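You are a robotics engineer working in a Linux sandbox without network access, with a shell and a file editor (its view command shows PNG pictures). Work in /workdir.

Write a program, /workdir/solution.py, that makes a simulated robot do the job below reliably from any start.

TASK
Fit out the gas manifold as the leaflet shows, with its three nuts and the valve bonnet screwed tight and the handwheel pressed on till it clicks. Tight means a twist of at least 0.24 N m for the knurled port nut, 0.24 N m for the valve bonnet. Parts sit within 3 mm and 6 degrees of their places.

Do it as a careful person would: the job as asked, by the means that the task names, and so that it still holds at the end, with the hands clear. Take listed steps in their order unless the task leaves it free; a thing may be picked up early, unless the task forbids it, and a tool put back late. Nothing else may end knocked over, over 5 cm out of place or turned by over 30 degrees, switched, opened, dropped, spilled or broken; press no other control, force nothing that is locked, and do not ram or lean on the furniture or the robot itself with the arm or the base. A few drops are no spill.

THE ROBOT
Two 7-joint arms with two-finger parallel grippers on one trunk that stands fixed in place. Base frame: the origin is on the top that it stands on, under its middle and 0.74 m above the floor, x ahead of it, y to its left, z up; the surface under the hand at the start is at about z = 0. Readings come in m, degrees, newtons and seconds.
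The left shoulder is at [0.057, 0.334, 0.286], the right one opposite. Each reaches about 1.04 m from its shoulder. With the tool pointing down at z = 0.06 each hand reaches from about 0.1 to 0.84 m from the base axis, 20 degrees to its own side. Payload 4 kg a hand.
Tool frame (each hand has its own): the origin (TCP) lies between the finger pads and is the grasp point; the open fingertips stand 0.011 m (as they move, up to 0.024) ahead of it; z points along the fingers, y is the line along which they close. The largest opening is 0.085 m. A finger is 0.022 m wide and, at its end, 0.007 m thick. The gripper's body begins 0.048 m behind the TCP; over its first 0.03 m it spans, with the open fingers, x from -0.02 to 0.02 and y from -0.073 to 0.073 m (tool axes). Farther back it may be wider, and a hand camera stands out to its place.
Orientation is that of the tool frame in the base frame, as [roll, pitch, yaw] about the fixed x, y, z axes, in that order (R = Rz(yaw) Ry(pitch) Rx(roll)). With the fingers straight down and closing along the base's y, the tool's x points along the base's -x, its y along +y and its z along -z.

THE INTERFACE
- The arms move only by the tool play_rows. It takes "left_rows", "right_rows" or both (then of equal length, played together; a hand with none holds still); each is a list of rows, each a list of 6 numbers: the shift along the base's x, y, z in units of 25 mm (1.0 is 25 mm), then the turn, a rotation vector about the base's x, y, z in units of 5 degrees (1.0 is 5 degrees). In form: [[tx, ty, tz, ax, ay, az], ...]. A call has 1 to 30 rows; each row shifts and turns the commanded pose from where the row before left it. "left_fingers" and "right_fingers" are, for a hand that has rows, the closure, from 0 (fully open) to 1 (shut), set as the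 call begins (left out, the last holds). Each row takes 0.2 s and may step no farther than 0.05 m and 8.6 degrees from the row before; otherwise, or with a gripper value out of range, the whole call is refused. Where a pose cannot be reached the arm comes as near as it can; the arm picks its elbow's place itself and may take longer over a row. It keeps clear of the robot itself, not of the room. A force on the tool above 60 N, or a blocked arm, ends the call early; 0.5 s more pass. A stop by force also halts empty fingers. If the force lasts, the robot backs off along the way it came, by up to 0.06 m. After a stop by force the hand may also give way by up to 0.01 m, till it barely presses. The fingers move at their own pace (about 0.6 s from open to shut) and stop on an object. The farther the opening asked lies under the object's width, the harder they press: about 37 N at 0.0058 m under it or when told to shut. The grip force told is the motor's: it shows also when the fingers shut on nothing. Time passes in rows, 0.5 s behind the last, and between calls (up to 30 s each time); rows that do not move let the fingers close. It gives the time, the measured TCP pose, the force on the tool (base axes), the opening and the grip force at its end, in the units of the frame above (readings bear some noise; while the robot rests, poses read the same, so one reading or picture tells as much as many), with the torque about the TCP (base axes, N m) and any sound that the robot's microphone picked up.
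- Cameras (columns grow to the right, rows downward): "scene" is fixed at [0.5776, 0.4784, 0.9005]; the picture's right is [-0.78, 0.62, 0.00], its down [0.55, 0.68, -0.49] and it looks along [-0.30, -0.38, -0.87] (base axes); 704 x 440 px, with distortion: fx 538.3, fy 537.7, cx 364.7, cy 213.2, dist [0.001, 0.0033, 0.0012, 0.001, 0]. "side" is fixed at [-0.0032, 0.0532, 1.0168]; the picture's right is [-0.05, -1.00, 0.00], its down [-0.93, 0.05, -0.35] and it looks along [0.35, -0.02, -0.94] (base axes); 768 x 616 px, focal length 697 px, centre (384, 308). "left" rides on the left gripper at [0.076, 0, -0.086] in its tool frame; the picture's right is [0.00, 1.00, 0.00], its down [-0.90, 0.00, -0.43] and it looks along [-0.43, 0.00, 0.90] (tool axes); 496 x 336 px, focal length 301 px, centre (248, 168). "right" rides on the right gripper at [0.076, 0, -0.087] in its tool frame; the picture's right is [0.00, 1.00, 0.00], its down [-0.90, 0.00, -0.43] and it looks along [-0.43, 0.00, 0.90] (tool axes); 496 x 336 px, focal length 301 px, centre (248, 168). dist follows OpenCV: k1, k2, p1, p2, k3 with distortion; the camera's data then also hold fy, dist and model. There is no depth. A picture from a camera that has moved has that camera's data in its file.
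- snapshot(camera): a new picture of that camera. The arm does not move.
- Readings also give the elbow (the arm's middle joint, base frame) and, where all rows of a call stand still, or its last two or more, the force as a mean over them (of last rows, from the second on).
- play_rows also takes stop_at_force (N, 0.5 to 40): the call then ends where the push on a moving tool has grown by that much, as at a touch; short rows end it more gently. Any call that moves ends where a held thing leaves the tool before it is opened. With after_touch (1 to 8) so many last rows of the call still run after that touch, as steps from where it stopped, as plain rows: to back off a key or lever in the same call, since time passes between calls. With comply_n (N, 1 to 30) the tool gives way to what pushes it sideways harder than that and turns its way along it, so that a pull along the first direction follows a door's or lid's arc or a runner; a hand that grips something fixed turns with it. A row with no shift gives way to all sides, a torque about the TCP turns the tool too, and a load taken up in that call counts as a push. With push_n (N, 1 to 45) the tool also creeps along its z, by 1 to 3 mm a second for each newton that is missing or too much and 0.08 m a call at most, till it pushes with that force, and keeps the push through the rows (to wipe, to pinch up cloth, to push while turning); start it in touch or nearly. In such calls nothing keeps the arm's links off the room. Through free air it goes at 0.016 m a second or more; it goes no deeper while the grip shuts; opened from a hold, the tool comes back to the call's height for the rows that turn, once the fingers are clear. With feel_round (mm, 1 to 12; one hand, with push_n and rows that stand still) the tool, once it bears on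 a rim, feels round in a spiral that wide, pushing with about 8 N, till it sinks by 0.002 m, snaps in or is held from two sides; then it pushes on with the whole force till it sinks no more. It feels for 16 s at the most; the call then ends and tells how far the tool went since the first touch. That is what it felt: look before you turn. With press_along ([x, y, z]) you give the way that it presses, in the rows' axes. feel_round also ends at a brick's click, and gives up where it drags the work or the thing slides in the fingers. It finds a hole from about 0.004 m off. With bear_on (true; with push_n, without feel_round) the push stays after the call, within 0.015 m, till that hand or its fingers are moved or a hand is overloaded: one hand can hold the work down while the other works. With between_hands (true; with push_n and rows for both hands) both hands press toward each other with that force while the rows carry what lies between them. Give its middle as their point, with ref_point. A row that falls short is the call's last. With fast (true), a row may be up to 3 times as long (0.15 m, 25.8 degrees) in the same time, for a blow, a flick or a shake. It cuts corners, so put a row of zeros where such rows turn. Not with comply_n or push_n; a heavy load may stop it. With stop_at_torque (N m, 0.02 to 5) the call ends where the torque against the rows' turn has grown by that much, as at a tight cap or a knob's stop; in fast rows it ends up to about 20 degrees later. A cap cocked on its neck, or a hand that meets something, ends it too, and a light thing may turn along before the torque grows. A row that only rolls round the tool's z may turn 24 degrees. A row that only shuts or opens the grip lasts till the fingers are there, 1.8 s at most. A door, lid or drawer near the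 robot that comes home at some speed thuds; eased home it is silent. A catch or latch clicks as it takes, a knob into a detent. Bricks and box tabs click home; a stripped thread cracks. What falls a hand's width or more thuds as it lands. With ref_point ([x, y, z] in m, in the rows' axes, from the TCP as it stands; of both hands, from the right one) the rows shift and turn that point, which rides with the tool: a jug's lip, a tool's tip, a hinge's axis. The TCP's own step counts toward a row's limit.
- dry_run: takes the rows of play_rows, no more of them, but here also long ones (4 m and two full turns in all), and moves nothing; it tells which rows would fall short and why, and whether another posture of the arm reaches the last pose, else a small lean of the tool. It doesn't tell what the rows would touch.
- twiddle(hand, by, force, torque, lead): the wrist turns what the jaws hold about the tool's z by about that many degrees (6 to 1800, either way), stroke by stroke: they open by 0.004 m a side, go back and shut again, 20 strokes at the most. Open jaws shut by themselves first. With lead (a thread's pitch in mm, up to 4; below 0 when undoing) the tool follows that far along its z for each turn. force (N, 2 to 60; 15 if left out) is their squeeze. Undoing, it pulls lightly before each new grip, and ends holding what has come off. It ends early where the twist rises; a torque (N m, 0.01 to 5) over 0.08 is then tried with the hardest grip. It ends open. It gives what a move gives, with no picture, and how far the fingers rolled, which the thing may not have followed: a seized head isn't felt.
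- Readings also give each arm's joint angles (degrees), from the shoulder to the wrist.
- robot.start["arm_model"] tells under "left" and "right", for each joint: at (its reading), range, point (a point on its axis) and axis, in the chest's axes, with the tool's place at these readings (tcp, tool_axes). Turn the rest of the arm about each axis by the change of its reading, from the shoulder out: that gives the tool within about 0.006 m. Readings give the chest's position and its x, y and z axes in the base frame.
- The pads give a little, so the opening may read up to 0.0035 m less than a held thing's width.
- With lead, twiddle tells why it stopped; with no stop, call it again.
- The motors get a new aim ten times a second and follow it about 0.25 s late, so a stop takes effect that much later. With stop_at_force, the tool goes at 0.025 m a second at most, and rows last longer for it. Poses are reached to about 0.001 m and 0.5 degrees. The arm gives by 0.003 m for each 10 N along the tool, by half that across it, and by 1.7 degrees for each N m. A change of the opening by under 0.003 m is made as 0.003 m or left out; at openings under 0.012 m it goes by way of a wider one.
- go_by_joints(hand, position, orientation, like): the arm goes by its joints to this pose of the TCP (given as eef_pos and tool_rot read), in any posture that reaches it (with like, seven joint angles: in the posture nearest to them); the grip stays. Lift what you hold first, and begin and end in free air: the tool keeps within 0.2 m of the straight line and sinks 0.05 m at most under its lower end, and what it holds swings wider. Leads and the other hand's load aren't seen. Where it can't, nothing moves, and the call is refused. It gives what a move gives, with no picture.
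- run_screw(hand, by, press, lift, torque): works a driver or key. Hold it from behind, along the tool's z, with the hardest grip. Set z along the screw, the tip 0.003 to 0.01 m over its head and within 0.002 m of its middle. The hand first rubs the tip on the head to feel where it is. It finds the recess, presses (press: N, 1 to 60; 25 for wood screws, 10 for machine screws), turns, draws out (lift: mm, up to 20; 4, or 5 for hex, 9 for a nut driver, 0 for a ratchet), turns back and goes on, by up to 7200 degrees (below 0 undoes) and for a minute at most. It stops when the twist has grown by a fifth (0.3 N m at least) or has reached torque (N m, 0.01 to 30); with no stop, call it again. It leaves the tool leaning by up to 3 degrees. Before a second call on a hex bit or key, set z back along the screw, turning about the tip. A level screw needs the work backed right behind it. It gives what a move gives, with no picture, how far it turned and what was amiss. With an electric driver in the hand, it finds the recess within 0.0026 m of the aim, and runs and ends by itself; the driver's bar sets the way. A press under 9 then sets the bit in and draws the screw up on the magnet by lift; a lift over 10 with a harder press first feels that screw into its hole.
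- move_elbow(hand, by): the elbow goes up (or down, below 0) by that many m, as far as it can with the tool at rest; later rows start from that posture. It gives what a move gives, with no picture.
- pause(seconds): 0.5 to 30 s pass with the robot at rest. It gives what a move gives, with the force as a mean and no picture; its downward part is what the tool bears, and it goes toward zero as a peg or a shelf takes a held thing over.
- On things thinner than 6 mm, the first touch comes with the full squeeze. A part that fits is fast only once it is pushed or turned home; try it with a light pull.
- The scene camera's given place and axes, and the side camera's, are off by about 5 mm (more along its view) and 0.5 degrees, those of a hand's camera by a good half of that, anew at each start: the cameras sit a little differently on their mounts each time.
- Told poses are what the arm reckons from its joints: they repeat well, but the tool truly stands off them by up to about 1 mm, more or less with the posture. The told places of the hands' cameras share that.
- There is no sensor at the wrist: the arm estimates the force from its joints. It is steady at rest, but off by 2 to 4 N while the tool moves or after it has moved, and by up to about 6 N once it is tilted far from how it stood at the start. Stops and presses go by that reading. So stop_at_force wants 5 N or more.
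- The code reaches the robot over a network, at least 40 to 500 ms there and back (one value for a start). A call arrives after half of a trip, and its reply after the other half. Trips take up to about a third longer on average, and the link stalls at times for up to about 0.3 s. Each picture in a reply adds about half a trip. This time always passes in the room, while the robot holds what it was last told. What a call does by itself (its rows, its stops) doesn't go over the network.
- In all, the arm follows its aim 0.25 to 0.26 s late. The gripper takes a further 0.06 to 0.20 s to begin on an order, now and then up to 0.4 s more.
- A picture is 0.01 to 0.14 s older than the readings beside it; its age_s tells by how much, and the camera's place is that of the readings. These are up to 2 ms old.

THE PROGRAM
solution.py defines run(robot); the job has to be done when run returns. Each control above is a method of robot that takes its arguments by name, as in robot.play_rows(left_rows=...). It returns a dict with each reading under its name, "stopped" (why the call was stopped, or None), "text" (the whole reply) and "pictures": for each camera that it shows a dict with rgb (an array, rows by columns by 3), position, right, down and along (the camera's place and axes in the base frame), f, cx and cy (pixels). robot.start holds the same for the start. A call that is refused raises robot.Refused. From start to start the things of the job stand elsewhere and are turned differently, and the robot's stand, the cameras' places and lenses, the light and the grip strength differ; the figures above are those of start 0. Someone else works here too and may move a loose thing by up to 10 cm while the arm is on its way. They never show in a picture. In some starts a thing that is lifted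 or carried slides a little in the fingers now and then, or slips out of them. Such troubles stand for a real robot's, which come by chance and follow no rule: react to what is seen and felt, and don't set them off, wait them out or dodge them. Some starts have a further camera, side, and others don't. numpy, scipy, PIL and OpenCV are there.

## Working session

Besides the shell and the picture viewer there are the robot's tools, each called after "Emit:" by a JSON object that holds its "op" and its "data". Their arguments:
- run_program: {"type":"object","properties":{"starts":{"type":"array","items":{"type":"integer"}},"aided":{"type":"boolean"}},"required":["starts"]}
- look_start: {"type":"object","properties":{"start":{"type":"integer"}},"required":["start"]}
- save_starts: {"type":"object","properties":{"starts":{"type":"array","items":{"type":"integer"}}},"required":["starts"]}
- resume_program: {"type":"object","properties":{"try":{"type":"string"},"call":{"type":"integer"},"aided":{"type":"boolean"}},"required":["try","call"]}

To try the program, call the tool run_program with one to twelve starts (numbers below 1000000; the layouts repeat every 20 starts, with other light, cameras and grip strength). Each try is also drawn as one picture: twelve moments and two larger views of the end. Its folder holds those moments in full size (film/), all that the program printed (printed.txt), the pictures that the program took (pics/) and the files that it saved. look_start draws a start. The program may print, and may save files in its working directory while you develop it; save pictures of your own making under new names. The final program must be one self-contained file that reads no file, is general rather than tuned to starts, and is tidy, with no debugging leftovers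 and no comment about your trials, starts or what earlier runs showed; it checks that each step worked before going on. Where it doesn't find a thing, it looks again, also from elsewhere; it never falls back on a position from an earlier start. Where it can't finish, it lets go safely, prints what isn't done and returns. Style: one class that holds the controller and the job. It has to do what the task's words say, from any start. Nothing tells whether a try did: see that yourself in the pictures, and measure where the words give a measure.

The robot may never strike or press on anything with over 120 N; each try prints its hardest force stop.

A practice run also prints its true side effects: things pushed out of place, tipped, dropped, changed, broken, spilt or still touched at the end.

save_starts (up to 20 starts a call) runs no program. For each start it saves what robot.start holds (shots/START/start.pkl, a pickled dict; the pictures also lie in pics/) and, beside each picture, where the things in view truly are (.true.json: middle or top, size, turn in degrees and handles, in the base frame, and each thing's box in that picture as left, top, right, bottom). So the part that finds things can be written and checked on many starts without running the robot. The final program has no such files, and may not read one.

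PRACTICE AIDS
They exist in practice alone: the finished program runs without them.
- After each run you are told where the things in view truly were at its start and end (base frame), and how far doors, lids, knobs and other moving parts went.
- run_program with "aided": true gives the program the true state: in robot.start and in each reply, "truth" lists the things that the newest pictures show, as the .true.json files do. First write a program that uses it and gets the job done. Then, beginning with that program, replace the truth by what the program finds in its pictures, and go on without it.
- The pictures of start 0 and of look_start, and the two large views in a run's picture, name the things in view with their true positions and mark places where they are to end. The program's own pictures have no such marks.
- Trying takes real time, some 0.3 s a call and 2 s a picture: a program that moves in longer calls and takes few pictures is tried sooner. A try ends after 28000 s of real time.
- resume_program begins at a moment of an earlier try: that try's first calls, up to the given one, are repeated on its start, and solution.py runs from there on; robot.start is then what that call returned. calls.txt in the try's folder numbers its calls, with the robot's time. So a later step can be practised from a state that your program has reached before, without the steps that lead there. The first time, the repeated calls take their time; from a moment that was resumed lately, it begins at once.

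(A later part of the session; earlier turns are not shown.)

```bash
cd /workdir && ls && wc -l src/*.py && cat src/00_head.py src/10_shapes.py
```

```text
build.py
collect.py
dev.py
ed.py
explore_lib.py
fk.py
lg.sh
off.py
old_head.py
pics
pics.py
runs
seg.sh
shots
show.py
solution.py
src
start0
t1.py
t10.py
t2.py
t3.py
t4.py
t5.py
t6.py
t7.py
t8.py
t9.py
tmp
tools.py
under.py
x1.py
x2.py
x3.py
  198 src/00_head.py
   98 src/10_shapes.py
  258 src/15_motion.py
  263 src/20_vision.py
  299 src/30_find.py
  298 src/40_handle.py
  252 src/50_job.py
 1666 total
"""Fit out the gas manifold: rings, ferrules, tubes, nuts, poppet, bonnet and handwheel.

Everything is found with the two hand cameras, by fitting models of the round parts to the edges
in the pictures.  Lengths are in metres and angles in degrees.  A tool pose is the array
(x, y, z, heading, pitch): the fingers point down, tipped by pitch about their closing line and
then turned by heading about the vertical.  A body is a kind of thing with a centre and an axis.
A step that fails raises RuntimeError; the job then tidies up and tries that part again.
"""
import contextlib
import itertools
from types import SimpleNamespace

import cv2
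import numpy as np
from scipy.spatial.transform import Rotation

UP = np.array([0.0, 0.0, 1.0])

# The robot.
SIDE = {"left": 1, "right": -1}
OTHER = {"left": "right", "right": "left"}
SHOULDER = {"left": np.array([0.06, 0.33, 0.286]), "right": np.array([0.06, -0.33, 0.286])}
READY = {hand: np.array([0.39, 0.40 * side, 0.21, 50.0 * side, 0.0]) for hand, side in SIDE.items()}
UPPER_ARM, FOREARM, WRIST_TO_TCP = 0.4208, 0.3143, 0.31
JOINT_LOW = np.array([-150, 1, -1, 20, -120, 10, -167])
JOINT_HIGH = np.array([150, 110, 1, 143, 120, 113, 167])
MAST = [((-0.11, -0.05, 0.0), (0.05, 0.05, 0.8)), ((0.0, -0.03, 0.07), (0.088, 0.03, 0.115))]
FULL_OPENING = 0.085
HALF_PAD = 0.011
CAMERA_PLACE = np.array([0.0763, 0.0, -0.0861])
CAMERA_AXES = np.array([[0.0, 1.0, 0.0], [-0.9027, 0.0, -0.4303], [-0.4303, 0.0, 0.9027]])
STILL = [0.0] * 6
BACK_OFF, LIFT = 0.045, 0.035
PITCHES = range(-45, 61, 5)

# Edge fitting; step and noise are in pixels, a score is the mean strength of the edges met.
EDGE_STEP = 0.5
EDGE_NOISE = 1.5
GOOD_SCORE, FAIR_SCORE = 0.36, 0.25
# The tool's heading and pitch, the slant of the view and its place along the manifold.
CALIBRATION_VIEWS = ((0, -15, 35, 0.0), (0, 15, 0, -0.1), (0, 15, 0, 0.1), (90, 0, 20, 0.0),
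                     (180, 0, 20, 0.05), (180, 25, 0, -0.05))
# Where a target may lie in a picture, right and down from its middle, clear of the fingers.
PICTURE_PLACES = (*itertools.product((-0.45, 0.0, 0.45), (-0.34, -0.12)), (0.0, 0.1))
# Distance and slant of the views; each search takes the next.
SURVEY_VIEWS = ((0.32, 0), (0.29, 0), (0.30, 30))

# The kit, in the frame of the manifold: origin on the bench under its middle, y along it.
PORT_TOP = 0.098
PORTS = {"GAS": 0.12, "PROBE": 0.04, "BLANK": -0.04, "VENT": -0.12}
PEGS = [(-0.055, 0.23, 0.021), (-0.055, 0.285, 0.021), (-0.055, 0.34, 0.021)]
RACK_HOLES = [(0.045, 0.238, 0.049), (0.045, 0.29, 0.049), (0.045, 0.342, 0.049)]
BOARD = ((-0.21, -0.39, 0.0), (0.12, 0.39, 0.01))
LABEL = ((-0.21, -0.075, 0.01), (-0.19, 0.075, 0.01))
PLATE = ((-0.05, -0.17, 0.0), (0.05, 0.17, 0.02))
PIPE = ((-0.022, -0.185, 0.034), (0.022, 0.185, 0.078))
RACK = ((0.03, 0.215, 0.0), (0.06, 0.37, 0.03))
LEAFLET = ((0.125, -0.215, 0.0), (0.30, 0.215, 0.28))
SHELF = ((0.19, -1.0, 0.42), (0.5, 1.0, 0.8))
WORK_AREA = ((-0.31, -0.5, -1.0), (0.24, 0.52, 1.0))
WALLS = [((0.32, -1.0, 0.0), (0.5, 1.0, 1.0)), ((-0.6, 0.70, 0.0), (0.5, 1.0, 1.0))]

# The leaflet's steps, in order.
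TUBES = {"GAS": "copper pipe", "PROBE": "ceramic tube", "BLANK": "blanking rod"}
STEPS = ([("ring", port) for port in TUBES] + [("ferrule", port) for port in TUBES]
         + [(tube, port) for port, tube in TUBES.items()] + [("nut", port) for port in TUBES]
         + [("poppet", "VENT"), ("bonnet", "VENT"), ("handwheel", "VENT")])
SCATTERED = ("ferrule", "nut", "poppet", "bonnet", "handwheel")
THREADED = ("nut", "bonnet")
THREAD_TURN, STROKE = 1080, 280
TIGHT = 0.28


def unit(vector):
    return vector / np.maximum(np.linalg.norm(vector, axis=-1, keepdims=True), 1e-12)


def dot(first, second):
    return (first * second).sum(-1)


def wrap(degrees):
    return (degrees + 180) % 360 - 180


def tilt_of(axis):
    return np.degrees(np.arccos(np.clip(axis[..., 2], -1, 1)))


def about(axis, degrees):
    return Rotation.from_rotvec(np.asarray(axis) * degrees, degrees=True).as_matrix()


def combinations(*ranges):
    return np.array(list(itertools.product(*ranges)), float)


def grid(reach, step, heights=(0.0,)):
    """Shifts on a level square grid, repeated at the given heights."""
    line = np.arange(-reach, reach + step / 2, step)
    return combinations(line, line, heights)


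def cross_axes(axis):
    """Two unit vectors at right angles to the axis and to each other."""
    first = unit(np.cross(axis, (1.0, 0.0, 0.0) if abs(axis[0]) < 0.9 else (0.0, 1.0, 0.0)))
    return first, np.cross(axis, first)


def corners(box):
    return combinations(*zip(*box))


def box_distance(points, box):
    low, high = np.array(box)
    beyond = np.maximum(low - points, points - high)
    return np.linalg.norm(np.maximum(beyond, 0), axis=-1) + np.minimum(beyond.max(axis=-1), 0)


def tool_axes(poses):
    """Columns: the tool's x, y and z in the base frame."""
    return Rotation.from_euler("ZY", poses[..., 3:], degrees=True).as_matrix() * (-1, 1, -1)


def shifted(poses, shift):
    moved = np.array(poses, float)
    moved[..., :3] += shift
    return moved


def backed_off(poses):
    return shifted(poses, -BACK_OFF * tool_axes(poses)[..., 2])


def poses_placing(tool_point, places, angles):
    """The poses with these headings and pitches that bring a point of the tool to the places."""
    poses = np.concatenate([np.zeros(np.shape(angles)[:-1] + (3,)), angles], axis=-1)
    return shifted(poses, places - dot(tool_axes(poses), np.asarray(tool_point)[..., None, :]))


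def between(start, end, step, turn):
    """Evenly spaced poses after start, up to end."""
    count = max(np.linalg.norm((end - start)[:3]) / step, np.linalg.norm((end - start)[3:]) / turn)
    return np.linspace(start, end, max(int(np.ceil(count)), 1) + 1)[1:]


def posture(hand, poses):
    """Joint angles and elbow place of an arm that takes the poses with its elbow highest."""
    mirror = np.array([1, SIDE[hand], 1])
    axes = tool_axes(poses)
    tool_x, tool_z = axes[..., 0] * mirror, axes[..., 2] * mirror
    span = poses[..., :3] * mirror - WRIST_TO_TCP * tool_z - SHOULDER["left"]
    length, out = np.linalg.norm(span, axis=-1), unit(span * (1, 1, 0))
    bend = np.arccos(np.clip((length ** 2 - UPPER_ARM ** 2 - FOREARM ** 2)
                             / (2 * UPPER_ARM * FOREARM), -1, 1))
    lean = (np.arccos(span[..., 2] / length)
            - np.arctan2(FOREARM * np.sin(bend), UPPER_ARM + FOREARM * np.cos(bend)))
    upper, fore, under = (np.sin(angle)[..., None] * out + np.cos(angle)[..., None] * UP
                          for angle in (lean, lean + bend, lean + bend + np.pi / 2))
    hinge = unit(np.cross(fore, tool_z))
    joints = [-np.arctan2(out[..., 1], out[..., 0]), lean, 0 * lean, bend,
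              np.arctan2(dot(tool_z, np.cross(UP, out)), dot(tool_z, under)),
              np.arccos(np.clip(dot(tool_z, fore), -1, 1)),
              np.arctan2(-dot(tool_x, hinge), -dot(tool_x, np.cross(hinge, tool_z)))]
    return np.degrees(np.stack(joints, axis=-1)), (SHOULDER["left"] + UPPER_ARM * upper) * mirror


def tip_reach(opening):
    """How far the fingertips stand ahead of the TCP at an opening."""
    swing = 0.0376 - (FULL_OPENING - opening) / 2
    return 0.011 + 0.97 * (np.sqrt(0.0571 ** 2 - swing ** 2) - 0.043)


def tool_balls(opening):
    """Balls (x, y, z, radius) that cover the fingers, the gripper and the wrist."""
    pad, tip = opening / 2, tip_reach(opening)
    quarter = [(0.0105, pad + 0.0005, tip - 0.0005, 0.0005),
               (0.0105, pad + 0.007, tip - 0.0005, 0.0005),
               (0.0, pad + 0.0035, tip - 0.0035, 0.0035), (0.006, pad + 0.006, tip - 0.011, 0.006),
               (0.0, pad + 0.013, tip - 0.024, 0.013), (0.0, pad + 0.018, tip - 0.045, 0.018),
               (0.0, 0.05, -0.06, 0.024), (0.0, 0.02, -0.07, 0.022), (0.0, 0.0, -0.095, 0.046)]
    balls = [np.multiply(ball, (x, y, 1, 1)) for ball in quarter for x in (1, -1) for y in (1, -1)]
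    balls += [(0.0, 0.0, z, 0.05) for z in np.linspace(-0.14, -WRIST_TO_TCP, 5)]
    for y in (1, -1):
        balls += [(0.081, 0.01 * y, -0.092, 0.031), (0.05, 0.028 * y, -0.165, 0.026),
                  (-0.052, 0.008 * y, -0.09, 0.026)]
    return np.unique(np.array(balls) + 0.0, axis=0)


def arm_balls(hand, poses, opening):
    """Centres and radii of balls that cover an arm from its elbow on, at each of the poses."""
    balls, axes = tool_balls(opening), tool_axes(poses)
    wrist, elbow = poses[:, :3] - WRIST_TO_TCP * axes[..., 2], posture(hand, poses)[1]
    centres = np.concatenate([poses[:, None, :3] + balls[:, :3] @ axes.transpose(0, 2, 1),
                              np.linspace(elbow, wrist, 4, endpoint=False, axis=1)], axis=1)
    return centres, np.r_[balls[:, 3], 0.09, 0.075, 0.065, 0.06]


def shape(outline, creases=(), colour=None, unseen=(), seat=0.0, pinch=0.0, sinks=0.0):
    """A solid of revolution from its section, given in mm as (radius, height) counter-clockwise.

    The corners listed in creases show as edges even against the thing itself; those in unseen
    never do.  For a part, seat is the height of its centre when fitted, sinks how far above that
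    it is let go, and pinch how far above its centre the fingertips go.
    """
    section = np.array(outline, float) / 1000
    sides = np.roll(section, -1, axis=0) - section
    filled = cv2.fillPoly(np.zeros((400, 120), np.uint8),
                          [np.round(section * 4000 + (0, 200)).astype(np.int32)], 1)
    thick = section[section[:, 0] > 0.9 * section[:, 0].max(), 1]
    return SimpleNamespace(
        barrel=np.arange(thick.min(), thick.max(), 0.0005), section=section, normals=unit(sides[:, ::-1] * (1, -1)), creases=creases, unseen=unseen,
        colour=colour, solid=cv2.erode(filled, np.ones((3, 3))) > 0, radius=section[:, 0].max(),
        foot=section[:, 1].min(), top=section[:, 1].max(), seat=seat, rest=seat + sinks, pinch=pinch)


def tube(bore, colour):
    return shape([(bore, -38.6), (5.85, -38.6), (5.85, 38.6), (bore, 38.6)], (0, 1, 2, 3), colour,
                 seat=0.111, pinch=0.012)


CORD = [(8.0 + 1.5 * np.cos(angle), 1.5 * np.sin(angle)) for angle in np.radians(range(0, 360, 30))]
SHAPES = {
    "arm base": shape([(0, -170), (48, -170), (48, 170), (0, 170)]),
    "peg": shape([(0, -11), (8, -11), (8, -2), (5.4, -2), (5.4, 3), (0, 3)]),
    "rack hole": shape([(6.5, -39), (15, -39), (15, -19), (6.5, -19)]),
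    "port": shape([(6.3, -40), (13.2, -40), (13.2, -12), (13.2, -0.1), (10.3, -0.3), (10.3, -6),
                   (6.3, -6)], (3, 4, 6), unseen=(0, 1, 2)),
    "vent": shape([(7.25, -40), (13.2, -40), (13.2, -12), (13.2, -0.1), (7.25, -0.3)], (3, 4),
                  "brass", unseen=(0, 1, 2)),
    "ring": shape(CORD, (), "green", seat=0.094, pinch=-0.003, sinks=0.008),
    "ring's hole": shape(CORD, (), "green", unseen=(9, 10, 11, 0, 1, 2, 3)),
    "ferrule": shape([(6.2, -6.4), (9.75, -6.3), (9.75, 6.5), (6.2, 6.6)], (0, 1, 2, 3), "brass",
                     seat=0.103, pinch=-0.002),
    "copper pipe": tube(4.6, "copper"),
    "ceramic tube": tube(3.0, "white"),
    "blanking rod": tube(0.0, "black"),
    "nut": shape([(14.4, -11.7), (17.75, -11.7), (17.75, 11.4), (6.3, 11.8), (6.3, 6.5),
                  (14.4, 6.5)], (0, 1, 2, 3), seat=0.102, pinch=-0.008, sinks=0.0045),
    "poppet": shape([(0, -13), (6.9, -13), (6.9, 13.1), (0, 13.1)], (1, 2), "blue",
                    seat=0.0955, pinch=0.0045),
    "bonnet": shape([(14.4, -20.6), (17.75, -20.6), (17.75, 2.4), (7.9, 2.4), (7.9, 8.8), (4, 8.8),
                     (4, 20.5), (0, 20.5), (0, -1), (14.4, -1)], (0, 1, 2, 4, 6), "brass",
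                    seat=0.110, pinch=-0.016, sinks=0.0045),
    "handwheel": shape([(4.2, -8.8), (16, -8.8), (20, -5.5), (20.6, 8.8), (0, 8.8), (0, 3),
                        (4.2, 3)], (0, 3), "red", seat=0.128, pinch=-0.005, sinks=0.002),
}
EITHER_WAY_UP = ("ring", "ferrule", "poppet", *TUBES.values())


def body(kind, centre, axis=UP, stand=None):
    """A thing somewhere; stand is the peg or rack hole that it is kept in, if any."""
    return SimpleNamespace(kind=kind, shape=SHAPES[kind], centre=np.array(centre, float),
                           axis=unit(np.array(axis, float)), stand=stand, score=0.0, missed=0,
                           clicked=False)


def radius_and_height(thing, points):
    offset = points - thing.centre
    height = offset @ thing.axis
    return np.sqrt(np.maximum(dot(offset, offset) - height ** 2, 0)), height


def inside(thing, points):
    radius, height = radius_and_height(thing, points)
    rows = np.clip(np.round(height * 4000) + 200, 0, 399).astype(int)
    return thing.shape.solid[rows, np.minimum(np.round(radius * 4000), 119).astype(int)]


def body_distance(points, thing):
    """Distance from the points to the cylinder round a thing."""
    form = thing.shape
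    return box_distance(np.stack(radius_and_height(thing, points), axis=-1),
                        ((-form.radius, form.foot), (form.radius, form.top)))


def rim_points(thing):
    """Points round the corners of a thing's section."""
    first, second = cross_axes(thing.axis)
    out = np.array([np.cos(angle) * first + np.sin(angle) * second
                    for angle in np.radians(np.arange(0, 360, 45))])
    return np.concatenate([thing.centre + radius * out + height * thing.axis
                           for radius, height in thing.shape.section])


def resting_height(form, tilt):
    """How high the centre of a thing that leans by tilt stands above its lowest point."""
    angle = np.radians(tilt)
    return (form.section @ (abs(np.sin(angle)), -np.cos(angle))).max(axis=0) + 0.0004


def apart(first, second):
    """Level distance between points."""
    return np.linalg.norm(first[..., :2] - second[..., :2], axis=-1)
```

```bash
cd /workdir && cat src/15_motion.py src/20_vision.py
```

```text
class ManifoldJob:
    """Moves the two arms, reads their cameras and fits the parts in the leaflet's order."""

    def __init__(self, robot):
        self.robot = robot
        self.reading = robot.start
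        self.aim, self.aim_axes = {}, {}
        for hand in SIDE:
            self.take_up_pose(hand)
        self.held = dict.fromkeys(SIDE)  # bodies in the tool frame
        self.mount = {hand: np.zeros(6) for hand in SIDE}  # shift and turn of each camera
        self.white = {hand: np.ones(3, np.float32) for hand in SIDE}
        self.kit_origin, self.kit_yaw = None, 0.0
        self.loose = []
        self.fitted = {port: [] for port in PORTS}
        self.last_seen = {}
        self.searches = 0
        self.in_use = "left"
        self.to_do = list(STEPS)

    # ------------------------------------------------------------------ moving

    def command(self, control, **arguments):
        try:
            self.reading = getattr(self.robot, control)(**arguments)
        except self.robot.Refused as refusal:
            raise RuntimeError(f"{control} was refused: {refusal}") from refusal
        return self.reading

    def opening(self, hand):
        return self.reading[hand + "_opening"]

    def position(self, hand):
        return np.array(self.reading[hand + "_eef_pos"], float)

    def orientation(self, hand):
        return Rotation.from_euler("xyz", self.reading[hand + "_tool_rot"], degrees=True).as_matrix()

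    def take_up_pose(self, hand):
        """Count further moves from where the tool is measured to be."""
        axes = self.aim_axes[hand] = self.orientation(hand)
        angles = np.arctan2((-axes[0, 1], axes[2, 0]), (axes[1, 1], -axes[2, 2]))
        self.aim[hand] = np.r_[self.position(hand), np.degrees(angles)]

    def play(self, hand, poses, step=0.03, turn=7.0, **options):
        """Move in straight legs through the poses; False if the arm did not get there."""
        start = self.aim[hand]
        points = [start]
        for pose in poses:
            points += [*between(points[-1], pose, step, turn), pose]
        points = np.array(points)
        axes = Rotation.from_matrix(np.concatenate([[self.aim_axes[hand]], tool_axes(points)]))
        rows = np.hstack([np.diff(points[:, :3], axis=0, prepend=[start[:3]]) / 0.025,
                          (axes[1:] * axes[:-1].inv()).as_rotvec(degrees=True) / 5]).tolist()
        if np.abs(rows[0]).max() < 1e-6:
            del rows[0]
        for first in range(0, len(rows), 30):
            reply = self.command("play_rows", **{hand + "_rows": rows[first:first + 30]}, **options)
            if reply["stopped"]:
                break
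        twisted = Rotation.from_matrix(self.orientation(hand)) * axes[-1].inv()
        if (reply["stopped"] or twisted.magnitude() > np.radians(2.0)
                or np.linalg.norm(self.position(hand) - points[-1, :3]) > 0.004):
            self.log("  play short", hand, points[-1], self.position(hand), bool(reply["stopped"]), [t[:150] for t in reply["text"].split("\n") if "reach" in t], reply[hand + "_joint angles"])  # DEV
            self.take_up_pose(hand)
            return False
        self.aim[hand], self.aim_axes[hand] = points[-1], axes[-1].as_matrix()
        return True

    def go(self, hand, *poses, **options):
        there = self.play(hand, poses, **options)
        if not there and not self.reading["stopped"]:
            near = np.linalg.norm(self.position(hand) - poses[-1][:3]) < 0.015
            there = near and self.play(hand, poses[-1:], **options)
        if not there:
            self.check_hold(hand)
            raise RuntimeError(f"the {hand} arm stopped short: {self.reading['stopped']}")

    def line_up(self, hand, place):
        """Correct the tool's level position till it is measured to be over a place."""
        for _ in range(3):
            miss = (place - self.position(hand)) * (1, 1, 0)
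            if np.linalg.norm(miss) < 0.0005:
                return
            self.go(hand, shifted(self.aim[hand], 0.8 * miss))
            self.aim[hand][:2] = self.position(hand)[:2]

    def touch_down(self, hand, depth, force=8.0):
        """Go straight down by depth at the most; True if something stopped the tool."""
        start = self.aim[hand]
        if self.play(hand, [shifted(start, -depth * UP)], step=0.003, stop_at_force=force):
            return False
        self.aim[hand] = np.r_[start[:2], self.aim[hand][2], start[3:]]
        self.aim_axes[hand] = tool_axes(start)
        return True

    def set_fingers(self, hand, opening):
        closure = float(np.clip(1 - opening / FULL_OPENING, 0, 1))
        self.command("play_rows", **{hand + "_rows": [STILL] * 2, hand + "_fingers": closure})

    def travel(self, hand, goal):
        """Go to a pose round whatever is in the way; False if there is no way."""
        self.take_up_pose(hand)
        for other_moved in (False, True):
            path = self.route(hand, self.aim[hand], goal, self.opening(hand), self.held[hand])
            if path is not None:
                break
            if other_moved or not self.park(OTHER[hand]):
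                return False
        self.go(hand, *path)
        self.raise_elbow(hand)
        return True

    def raise_elbow(self, hand):
        elbow = np.array(self.reading[hand + "_elbow"])
        highest = posture(hand, self.aim[hand])[1]
        if np.linalg.norm(elbow - highest) > 0.07:
            self.command("move_elbow", hand=hand, by=float(highest[2] - elbow[2]) + 0.08)
            self.log("  elbow", hand, elbow, highest, self.reading[hand + "_elbow"], self.position(hand) - self.aim[hand][:3])  # DEV

    def make_ready(self, hand):
        """Bring an arm that is in free air to its ready pose, with every joint unwound."""
        turn = Rotation.from_matrix(tool_axes(READY[hand])).as_euler("xyz", degrees=True)
        self.command("go_by_joints", hand=hand, position=READY[hand][:3].tolist(),
                     orientation=turn.tolist(), like=posture(hand, READY[hand])[0].tolist())
        self.take_up_pose(hand)
        self.log("ready", hand, self.aim[hand], self.reading[hand + "_joint angles"])  # DEV

    def park(self, hand):
        """Take a hand out of the other's way; False if it is there already or cannot go."""
        if np.linalg.norm(self.aim[hand][:3] - READY[hand][:3]) < 0.01:
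            return False
        self.take_up_pose(hand)
        path = self.route(hand, self.aim[hand], READY[hand], self.opening(hand), self.held[hand])
        if path is None:
            return False
        self.go(hand, *path)
        wound = self.reading[hand + "_joint angles"] - posture(hand, READY[hand])[0]
        if np.abs(wound).max() > 20:
            self.log("wound", hand, wound)  # DEV
            self.make_ready(hand)
        return True

    def use(self, hand):
        self.in_use = hand
        self.park(OTHER[hand])

    # ------------------------------------------------------------------ keeping clear

    def kit_point(self, points):
        return self.kit_origin + np.asarray(points) @ about(UP, self.kit_yaw).T

    def kit_coordinates(self, points):
        return (points - self.kit_origin) @ about(UP, self.kit_yaw)

    def port(self, name):
        return body("vent" if name == "VENT" else "port", self.kit_point((0, PORTS[name], PORT_TOP)))

    def stack(self, name):
        """A port and what has been fitted to it."""
        return [self.port(name)] + self.fitted[name]

    def floor_height(self, point):
        local = self.kit_coordinates(point)
        return max([0.0] + [box[1][2] for box in (BOARD, PLATE)
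                            if box_distance(local * (1, 1, 0), box) < 0.001])

    def room(self, points, without=()):
        """Distance from each point to the nearest known thing, the moving arms aside."""
        gaps = [points[..., 2]] + [box_distance(points, box) for box in MAST]
        things = [body("arm base", shoulder * (1, 1, 0.6)) for shoulder in SHOULDER.values()]
        if self.kit_origin is not None:
            local = self.kit_coordinates(points)
            gaps += [box_distance(local, box) for box in (BOARD, PLATE, PIPE, RACK, SHELF, *WALLS)]
            foot, top = np.array(LEAFLET)
            face = unit(np.array([foot[2] - top[2], 0, top[0] - foot[0]]))
            gaps.append(np.maximum(box_distance(local, LEAFLET), (local - foot) @ face))
            things += [body("peg", self.kit_point(peg)) for peg in PEGS]
            things += self.loose + [thing for name in PORTS for thing in self.stack(name)]
        gap = np.min(gaps, axis=0)
        for thing in things:
            if not any(thing is other for other in without):
                near = apart(points, thing.centre) < gap + 0.05
                gap[near] = np.minimum(gap[near], body_distance(points[near], thing))
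        return gap

    def clearance(self, hand, poses, opening, held=None, without=(), other_at=None):
        """How far an arm and its load keep from everything at each pose; -1 where out of reach."""
        joints = posture(hand, poses)[0]
        reached = ((joints >= JOINT_LOW) & (joints <= JOINT_HIGH)).all(axis=1)
        gaps = np.full(len(poses), -1.0)
        if not reached.any():
            return gaps
        poses = poses[reached]
        centres, radii = arm_balls(hand, poses, opening)
        if held is not None:
            load = poses[:, None, :3] + rim_points(held) @ tool_axes(poses).transpose(0, 2, 1)
            centres = np.concatenate([centres, load], axis=1)
            radii = np.r_[radii, np.zeros(load.shape[1])]
        gap = self.room(centres, without)
        other = OTHER[hand]
        other_pose = self.aim[other] if other_at is None else other_at
        other_centres, other_radii = arm_balls(other, other_pose[None], FULL_OPENING)
        upper_arm = np.linspace(SHOULDER[other], posture(other, other_pose)[1], 6)
        for centre, radius in [*zip(other_centres[0], other_radii), *zip(upper_arm, [0.06] * 6)]:
            if radius > 0.015:
                gap = np.minimum(gap, np.linalg.norm(centres - centre, axis=-1) - radius - 0.015)
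        gaps[reached] = (gap - radii).min(axis=1)
        return gaps

    def route(self, hand, start, goal, opening, held, other_at=None):
        """The shortest of some simple paths from start to goal that is clear, or None."""
        def gaps(poses):
            return self.clearance(hand, np.array(poses), opening, held, other_at=other_at)

        def raised(pose, height):
            return np.r_[pose[:2], max(pose[2], height), pose[3:]]

        start_gap, goal_gap = gaps([start, goal])
        if goal_gap < 0:
            return None
        paths = []
        for turns, height in itertools.product((0, 360, -360), (0.0, 0.09, 0.13, 0.17, 0.21, 0.25)):
            end = np.r_[goal[:3], start[3] + wrap(goal[3] - start[3]) + turns, goal[4]]
            rise, drop, middle = raised(start, height), raised(end, height), (start + end) / 2
            outward = unit((middle[:3] - SHOULDER[hand]) * (1, 1, 0))
            detour = np.r_[SHOULDER[hand][:2] + 0.36 * outward[:2], max(height, 0.13), middle[3], 0]
            for vias in ([], [detour], [np.r_[drop[:3], rise[3:]]], [np.r_[rise[:3], drop[3:]]]):
                path = [start]
                for pose in (rise, *vias, drop, end):
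                    if np.abs(pose - path[-1]).max() > 1e-6:
                        path.append(pose)
                legs = np.diff(path, axis=0) * (1, 1, 1, 0.003, 0.003)
                paths.append((np.linalg.norm(legs, axis=1).sum() + 0.02 * len(path), path))
        for _, path in sorted(paths, key=lambda entry: entry[0]):
            poses = np.concatenate([[start]] + [between(*leg, 0.008, 5.0)
                                                for leg in zip(path, path[1:])])
            from_start, from_goal = (np.linalg.norm(poses[:, :3] - end[:3], axis=1)
                                     for end in (start, goal))
            needed = np.minimum(0.015, np.minimum(start_gap - 0.001 + 0.2 * from_start,
                                                  goal_gap - 0.001 + 0.2 * from_goal))
            if start_gap < 0:
                needed[from_start < 0.03] = -1
            if (gaps(poses) >= np.where(from_start < 0.03, needed, np.maximum(needed, 0))).all():
                return path[1:] or [start]
        return None

    def effort(self, hand, poses):
        """A measure of how far the poses are from where a hand is."""
        here = self.aim[hand]
        roll = posture(hand, poses)[0][:, 6] - posture(hand, here)[0][6]
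        return (np.linalg.norm(poses[:, :3] - here[:3], axis=1) / 0.1 + np.abs(roll) / 70
                + np.abs(poses[:, 4] - here[4]) / 40)

    @staticmethod
    def hands_by_distance(point):
        return sorted(SIDE, key=lambda hand: apart(point, SHOULDER[hand]))

    # ------------------------------------------------------------------ pictures

    def snap(self, hand):
        """A hand camera's picture with its place corrected by the calibration."""
        picture = self.robot.snapshot(camera=hand)["pictures"][hand]
        told = np.array([picture[key] for key in ("right", "down", "along")], float)
        view = SimpleNamespace(
            hand=hand, told_place=np.array(picture["position"], float),
            told_axes=Rotation.from_matrix(told).as_matrix(), focal=picture["f"],
            middle=np.array([picture["cx"], picture["cy"]]) - 0.5,
            opening=self.opening(hand), raw=picture["rgb"].astype(np.float32))
        view.tcp, view.tool = self.position(hand), view.told_axes.T @ CAMERA_AXES
        self.apply_calibration(view)
        self.keep(view, picture)  # DEV
        return view

    def apply_calibration(self, view):
        mount = self.mount[view.hand]
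        view.place = view.told_place + view.tool @ mount[:3]
        view.axes = view.told_axes @ Rotation.from_rotvec(view.tool @ mount[3:]).as_matrix().T
        view.rgb = cv2.GaussianBlur(view.raw * self.white[view.hand], (0, 0), 0.6)
        view.tints = {}

    @staticmethod
    def project(view, points):
        local = (points - view.place) @ view.axes.T
        return view.middle + view.focal * local[..., :2] / np.maximum(local[..., 2:], 1e-3)

    @staticmethod
    def rays(view, pixels):
        flat = (np.asarray(pixels, float) - view.middle) / view.focal
        return np.concatenate([flat, np.ones_like(flat[..., :1])], axis=-1) @ view.axes

    def point_at_height(self, view, pixels, height):
        rays = self.rays(view, pixels)
        return view.place + rays * ((height - view.place[2]) / np.minimum(rays[..., 2:], -1e-3))

    def in_sight(self, view, points, margin=4, berth=0.0):
        """Which points lie in the picture and are not hidden by the fingers."""
        pixels = self.project(view, points)
        seen = ((pixels > margin) & (pixels < np.array(view.raw.shape[1::-1]) - margin)).all(-1)
        eye = (view.place - view.tcp) @ view.tool
        way = (points - view.place) @ view.tool
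        for plane in (HALF_PAD + 0.001, 0.0, -HALF_PAD - 0.001):
            share = (plane - eye[0]) / np.minimum(way[..., 0], -1e-9)
            out = np.abs(eye[1] + share * way[..., 1]) - view.opening / 2
            back = tip_reach(view.opening) + 0.001 + berth - (eye[2] + share * way[..., 2])
            seen &= ~((share < 1) & (back > 0) & (out > 0.0008 - berth)
                      & (out < 0.011 + berth + 0.8 * back))
        return seen

    @staticmethod
    def tint(view, colour):
        """How much each pixel looks like a colour, from 0 to 1."""
        if colour not in view.tints:
            red, green, blue = np.moveaxis(np.log(view.rgb + 8), -1, 0)
            grey = (red + green + blue) / 3
            light = grey - np.median(grey)
            plain = 0.25 - np.abs(red - green) - np.abs(blue - green)
            evidence = {
                "brass": lambda: np.minimum(green - blue - 0.3, 2 * (red - green + 0.05)),
                "copper": lambda: np.minimum(red - green - 0.3, green - blue - 0.1),
                "red": lambda: np.minimum(red - green - 0.38, 0.35 - np.abs(green - blue)),
                "blue": lambda: np.minimum(blue - red - 0.35, 2 * (blue - green - 0.12)),
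                "green": lambda: np.minimum(green - red - 0.35, 2 * (green - blue - 0.08)),
                "white": lambda: np.minimum(light - 0.15, plain),
                "black": lambda: np.minimum(-light - 0.45, plain + 0.1),
            }[colour]()
            view.tints[colour] = np.clip(0.5 + 3 * evidence, 0, 1).astype(np.float32)
        return view.tints[colour]

    # ------------------------------------------------------------------ fitting models to edges

    @staticmethod
    def contour(thing, eye):
        """Points on the edges of a thing seen from eye: place, tangent, outward, on its outline."""
        form, axis = thing.shape, thing.axis
        first, second = cross_axes(axis)
        toward = unit((eye - thing.centre) - axis * ((eye - thing.centre) @ axis))
        groups = []
        for index, (radius, height) in enumerate(form.section):
            if radius == 0:
                continue
            before, after = form.normals[index - 1], form.normals[index]
            angles = np.linspace(0, 2 * np.pi, int(20 + 2000 * radius), endpoint=False)[:, None]
            out = np.cos(angles) * first + np.sin(angles) * second
            points = thing.centre + radius * out + height * axis
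            facing = [((r * out + z * axis) * (eye - points)).sum(1) > 0 for r, z in (before, after)]
            rim = facing[0] != facing[1]
            keep = rim | (facing[0] & (index in form.creases))
            if before[0] * after[1] > before[1] * after[0] and index not in form.unseen:
                normals = (before[0] + after[0]) * out + (before[1] + after[1]) * axis
                groups.append((points[keep], np.cross(axis, out[keep]), normals[keep], rim[keep]))
            heights = np.arange(height + 0.0015, form.section[(index + 1) % len(form.section), 1]
                                - 0.001, 0.002)[:, None]
            lean = radius / max((eye - thing.centre) @ toward, radius)
            if after[0] > 0.99 and lean < 0.5 and index + 1 not in form.unseen:
                for side in (1, -1):
                    out = lean * toward + side * np.sqrt(1 - lean ** 2) * np.cross(axis, toward)
                    ones = np.ones_like(heights)
                    groups.append((thing.centre + radius * out + heights * axis, ones * axis,
                                   ones * out, ones[:, 0] > 0))
        points, tangents, normals, rim = (np.concatenate(column) for column in zip(*groups))
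        line = unit(eye - points)[:, None] * np.geomspace(0.001, 0.08, 40)[:, None]
        seen = ~inside(thing, points[:, None] + line).any(1)
        rim &= ~inside(thing, points[:, None] - line).any(1)
        return points[seen], tangents[seen], normals[seen], rim[seen]

    def edges(self, view, thing, span, blockers=()):
        """Edge strength across each contour point, and how its pixel moves with the point."""
        points, tangents, normals, outline = self.contour(thing, view.place)
        seen = self.in_sight(view, points)
        for blocker in blockers:
            line = np.linspace(0.01, 0.7, 90)[:, None] * (view.place - points)[:, None]
            seen &= ~inside(blocker, points[:, None] + line).any(1)
        points, tangents, normals, outline = (a[seen] for a in (points, tangents, normals, outline))
        offsets = np.arange(-span, span + 0.01, EDGE_STEP)
        if len(points) == 0:
            return SimpleNamespace(points=points, slope=points, offsets=offsets,
                                   strength=np.zeros((0, len(offsets))))
        pixels = self.project(view, points)
        along = unit(self.project(view, points + 1e-4 * tangents) - pixels)
        across = along[:, ::-1] * (1, -1)
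        outward = self.project(view, points + 1e-4 * normals) - pixels
        across *= np.where((across * outward).sum(1) < 0, -1, 1)[:, None]
        slope = np.stack([((self.project(view, points + 1e-5 * step) - pixels) * across).sum(1)
                          for step in np.eye(3)], axis=1) / 1e-5

        def sample(image, shift, aside=0.0):
            lines = (pixels + aside * along)[:, None] + (offsets + shift)[:, None] * across[:, None]
            return cv2.remap(image, lines.astype(np.float32), None, cv2.INTER_LINEAR,
                             borderMode=cv2.BORDER_REPLICATE)

        step = sum(sample(view.rgb, 0.75, aside) - sample(view.rgb, -0.75, aside)
                   for aside in (-1.0, 0.0, 1.0)) / 3
        contrast = np.linalg.norm(step, axis=2) / (sample(view.rgb, 0).mean(2) + 60)
        strength = contrast ** 2 / (contrast ** 2 + 0.1 ** 2) + 0.1 * np.minimum(contrast, 1)
        if thing.shape.colour:
            tint = self.tint(view, thing.shape.colour)
            inner, outer = sample(tint, -1.75), sample(tint, 1.75)
            strength *= np.where(outline[:, None], 0.25 + 0.75 * np.clip(inner - outer, 0, 1),
                                 0.4 + 0.4 * np.maximum(inner, outer))
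        return SimpleNamespace(points=points, slope=slope, offsets=offsets, strength=strength)

    @staticmethod
    def nearest_edges(edges, reach):
        """For each contour point: the pixels to the likeliest edge, and that edge's strength."""
        strength, offsets = edges.strength, edges.offsets
        left, middle, right = strength[:, :-2], strength[:, 1:-1], strength[:, 2:]
        merit = middle * ((middle >= left) & (middle > right)) \
            * np.exp(-0.5 * (offsets[1:-1] / reach) ** 2)
        best = (np.arange(len(merit)), merit.argmax(1))
        bend = np.minimum(left[best] - 2 * middle[best] + right[best], -1e-9)
        fine = np.clip(0.5 * (left[best] - right[best]) / bend, -0.5, 0.5)
        return offsets[1:-1][best[1]] + EDGE_STEP * fine, merit[best]

    def best_shift(self, views, things, shifts, blockers=()):
        """Of the given shifts of the things, the one that lays them best on the edges."""
        nearest = min(np.linalg.norm(view.place - things[0].centre) for view in views)
        span = np.ceil(1.3 * np.abs(shifts).max() * views[0].focal / nearest) + 2
        found = [self.edges(view, thing, span, blockers) for view in views for thing in things]
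        strength = np.concatenate([edges.strength for edges in found])
        if len(strength) < 12:
            return np.zeros(3), 0.0
        slope = np.concatenate([edges.slope for edges in found])
        columns = np.clip(np.round((slope @ shifts.T + span) / EDGE_STEP), 0, strength.shape[1] - 1)
        scores = np.take_along_axis(strength, columns.astype(int), axis=1).mean(0)
        return shifts[scores.argmax()], scores.max()

    def refine(self, views, thing, spread, tilt_spread, blockers=(), axes=np.eye(3)):
        """Fit a thing to the edges near it.

        The spreads tell how far it may have shifted along each of the axes and turned about them.
        """
        fitted = body(thing.kind, thing.centre, thing.axis, thing.stand)
        prior = np.zeros((5, 5))
        prior[:3, :3] = axes / np.square(spread) @ axes.T
        for reach in (2.5, 2.0, 1.5, 1.5, 1.0, 1.0):
            found = [self.edges(view, fitted, 5, blockers) for view in views]
            points = np.concatenate([edges.points for edges in found])
            if len(points) < 12:
                fitted.score = 0.0
                return fitted
            slope = np.concatenate([edges.slope for edges in found])
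            miss, weight = np.hstack([self.nearest_edges(edges, reach) for edges in found])
            tips = np.array(cross_axes(fitted.axis))
            prior[3:, 3:] = tips @ axes / np.square(np.radians(tilt_spread)) @ (tips @ axes).T
            design = np.hstack([slope, np.cross(points - fitted.centre, slope) @ tips.T])
            gone = np.r_[fitted.centre - thing.centre, tips @ np.cross(thing.axis, fitted.axis)]
            weighted = design.T * weight / EDGE_NOISE ** 2
            step = np.linalg.solve(weighted @ design + prior, weighted @ miss - prior @ gone)
            fitted.centre = fitted.centre + step[:3]
            fitted.axis = unit(fitted.axis + np.cross(step[3:] @ tips, fitted.axis))
            fitted.score = weight.mean()
        return fitted

    def relocate(self, views, thing, reach, blockers=(), tilt_spread=0.01):
        """Fit a thing that may have shifted sideways by up to reach."""
        shift = self.best_shift(views, [thing], grid(reach, 0.0005), blockers)[0]
        moved = body(thing.kind, thing.centre + shift, thing.axis, thing.stand)
        return self.refine(views, moved, (0.002, 0.002, 0.0001), tilt_spread, blockers)

    def resolve(self, views, kind, rough, floors):
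        """The pose of a part that rests in any way, near a rough place, on one of the floors."""
        form = SHAPES[kind]
        turn = 8 if kind in TUBES.values() else 18
        guesses = []
        for tilt in np.arange(0, 91 if kind in EITHER_WAY_UP else 181, 18):
            centre = np.r_[rough[:2], resting_height(form, tilt)]
            count = max(round(360 / turn * np.sin(np.radians(tilt))), 1)
            for heading in np.arange(count) * 360 / count:
                guess = body(kind, centre, about(UP, heading) @ about((0, 1, 0), tilt) @ UP)
                guess.centre += floors[0] * UP
                shifts = grid(0.006 + 0.6 * form.radius, 0.001, np.subtract(floors, floors[0]))
                shift, guess.score = self.best_shift(views, [guess], shifts)
                guess.centre += shift
                guesses.append(guess)
        guesses = guesses[:1] + sorted(guesses[1:], key=lambda guess: -guess.score)[:6]
        fits = [self.refine(views, self.refine(views, guess, 0.003, 15), 0.002, 6)
                for guess in guesses]
        self.log("  resolve", kind, [(round(float(tilt_of(f.axis))), round(float(f.score), 2)) for f in fits])  # DEV
        best = max(fits, key=lambda fit: fit.score + 0.03 * (tilt_of(fit.axis) < 8))
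        if kind in EITHER_WAY_UP and best.axis[2] < 0:
            best.axis = -best.axis
        standing = np.add(floors, resting_height(form, 0))
        height = standing[np.abs(standing - best.centre[2]).argmin()]
        if tilt_of(best.axis) < 8 and abs(height - best.centre[2]) < 0.003:
            return self.relocate(views, body(kind, np.r_[best.centre[:2], height]), 0.002)
        return best

    def adjust(self, views):
        """Fit the manifold's place and the camera's mounting to views of the four ports."""
        hand = views[0].hand
        prior = np.diag(1 / np.array([0.004] * 3 + [0.006] * 3 + [0.05, 0.05, 0.00005, 0.1]) ** 2)
        far, near = grid(0.021, 0.0007, np.arange(-5, 6) * 0.003), grid(0.005, 0.0005, (-0.002, 0, 0.002))
        for shifts, reach in ((far, 1), (far, 1), (near, 1), *[(None, r) for r in (2, 1.5, 1, 1, 1)]):
            ports = [self.port(name) for name in PORTS]
            designs, misses, weights = [], [], []
            for view in views:
                if shifts is not None:
                    shift = self.best_shift([view], ports, shifts @ view.axes)[0]
                for port in ports:
                    edges = self.edges(view, port, 4)
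                    miss, weight = self.nearest_edges(edges, reach)
                    if shifts is not None:
                        miss, weight = edges.slope @ shift, np.full(len(miss), 0.05)
                    designs.append(np.hstack([
                        -edges.slope @ view.tool,
                        -np.cross(edges.points - view.place, edges.slope) @ view.tool, edges.slope,
                        np.cross(edges.points - self.kit_origin, edges.slope)[:, 2:]]))
                    misses.append(miss)
                    weights.append(weight)
            design, miss, weight = (np.concatenate(a) for a in (designs, misses, weights))
            gone = np.r_[self.mount[hand], 0, 0, self.kit_origin[2], 0]
            weighted = design.T * weight / EDGE_NOISE ** 2
            step = np.linalg.solve(weighted @ design + prior, weighted @ miss - prior @ gone)
            self.mount[hand] = self.mount[hand] + step[:6]
            self.kit_origin = self.kit_origin + step[6:9]
            self.kit_yaw += np.degrees(step[9])
            for view in views:
                self.apply_calibration(view)
        return weight.mean()
```

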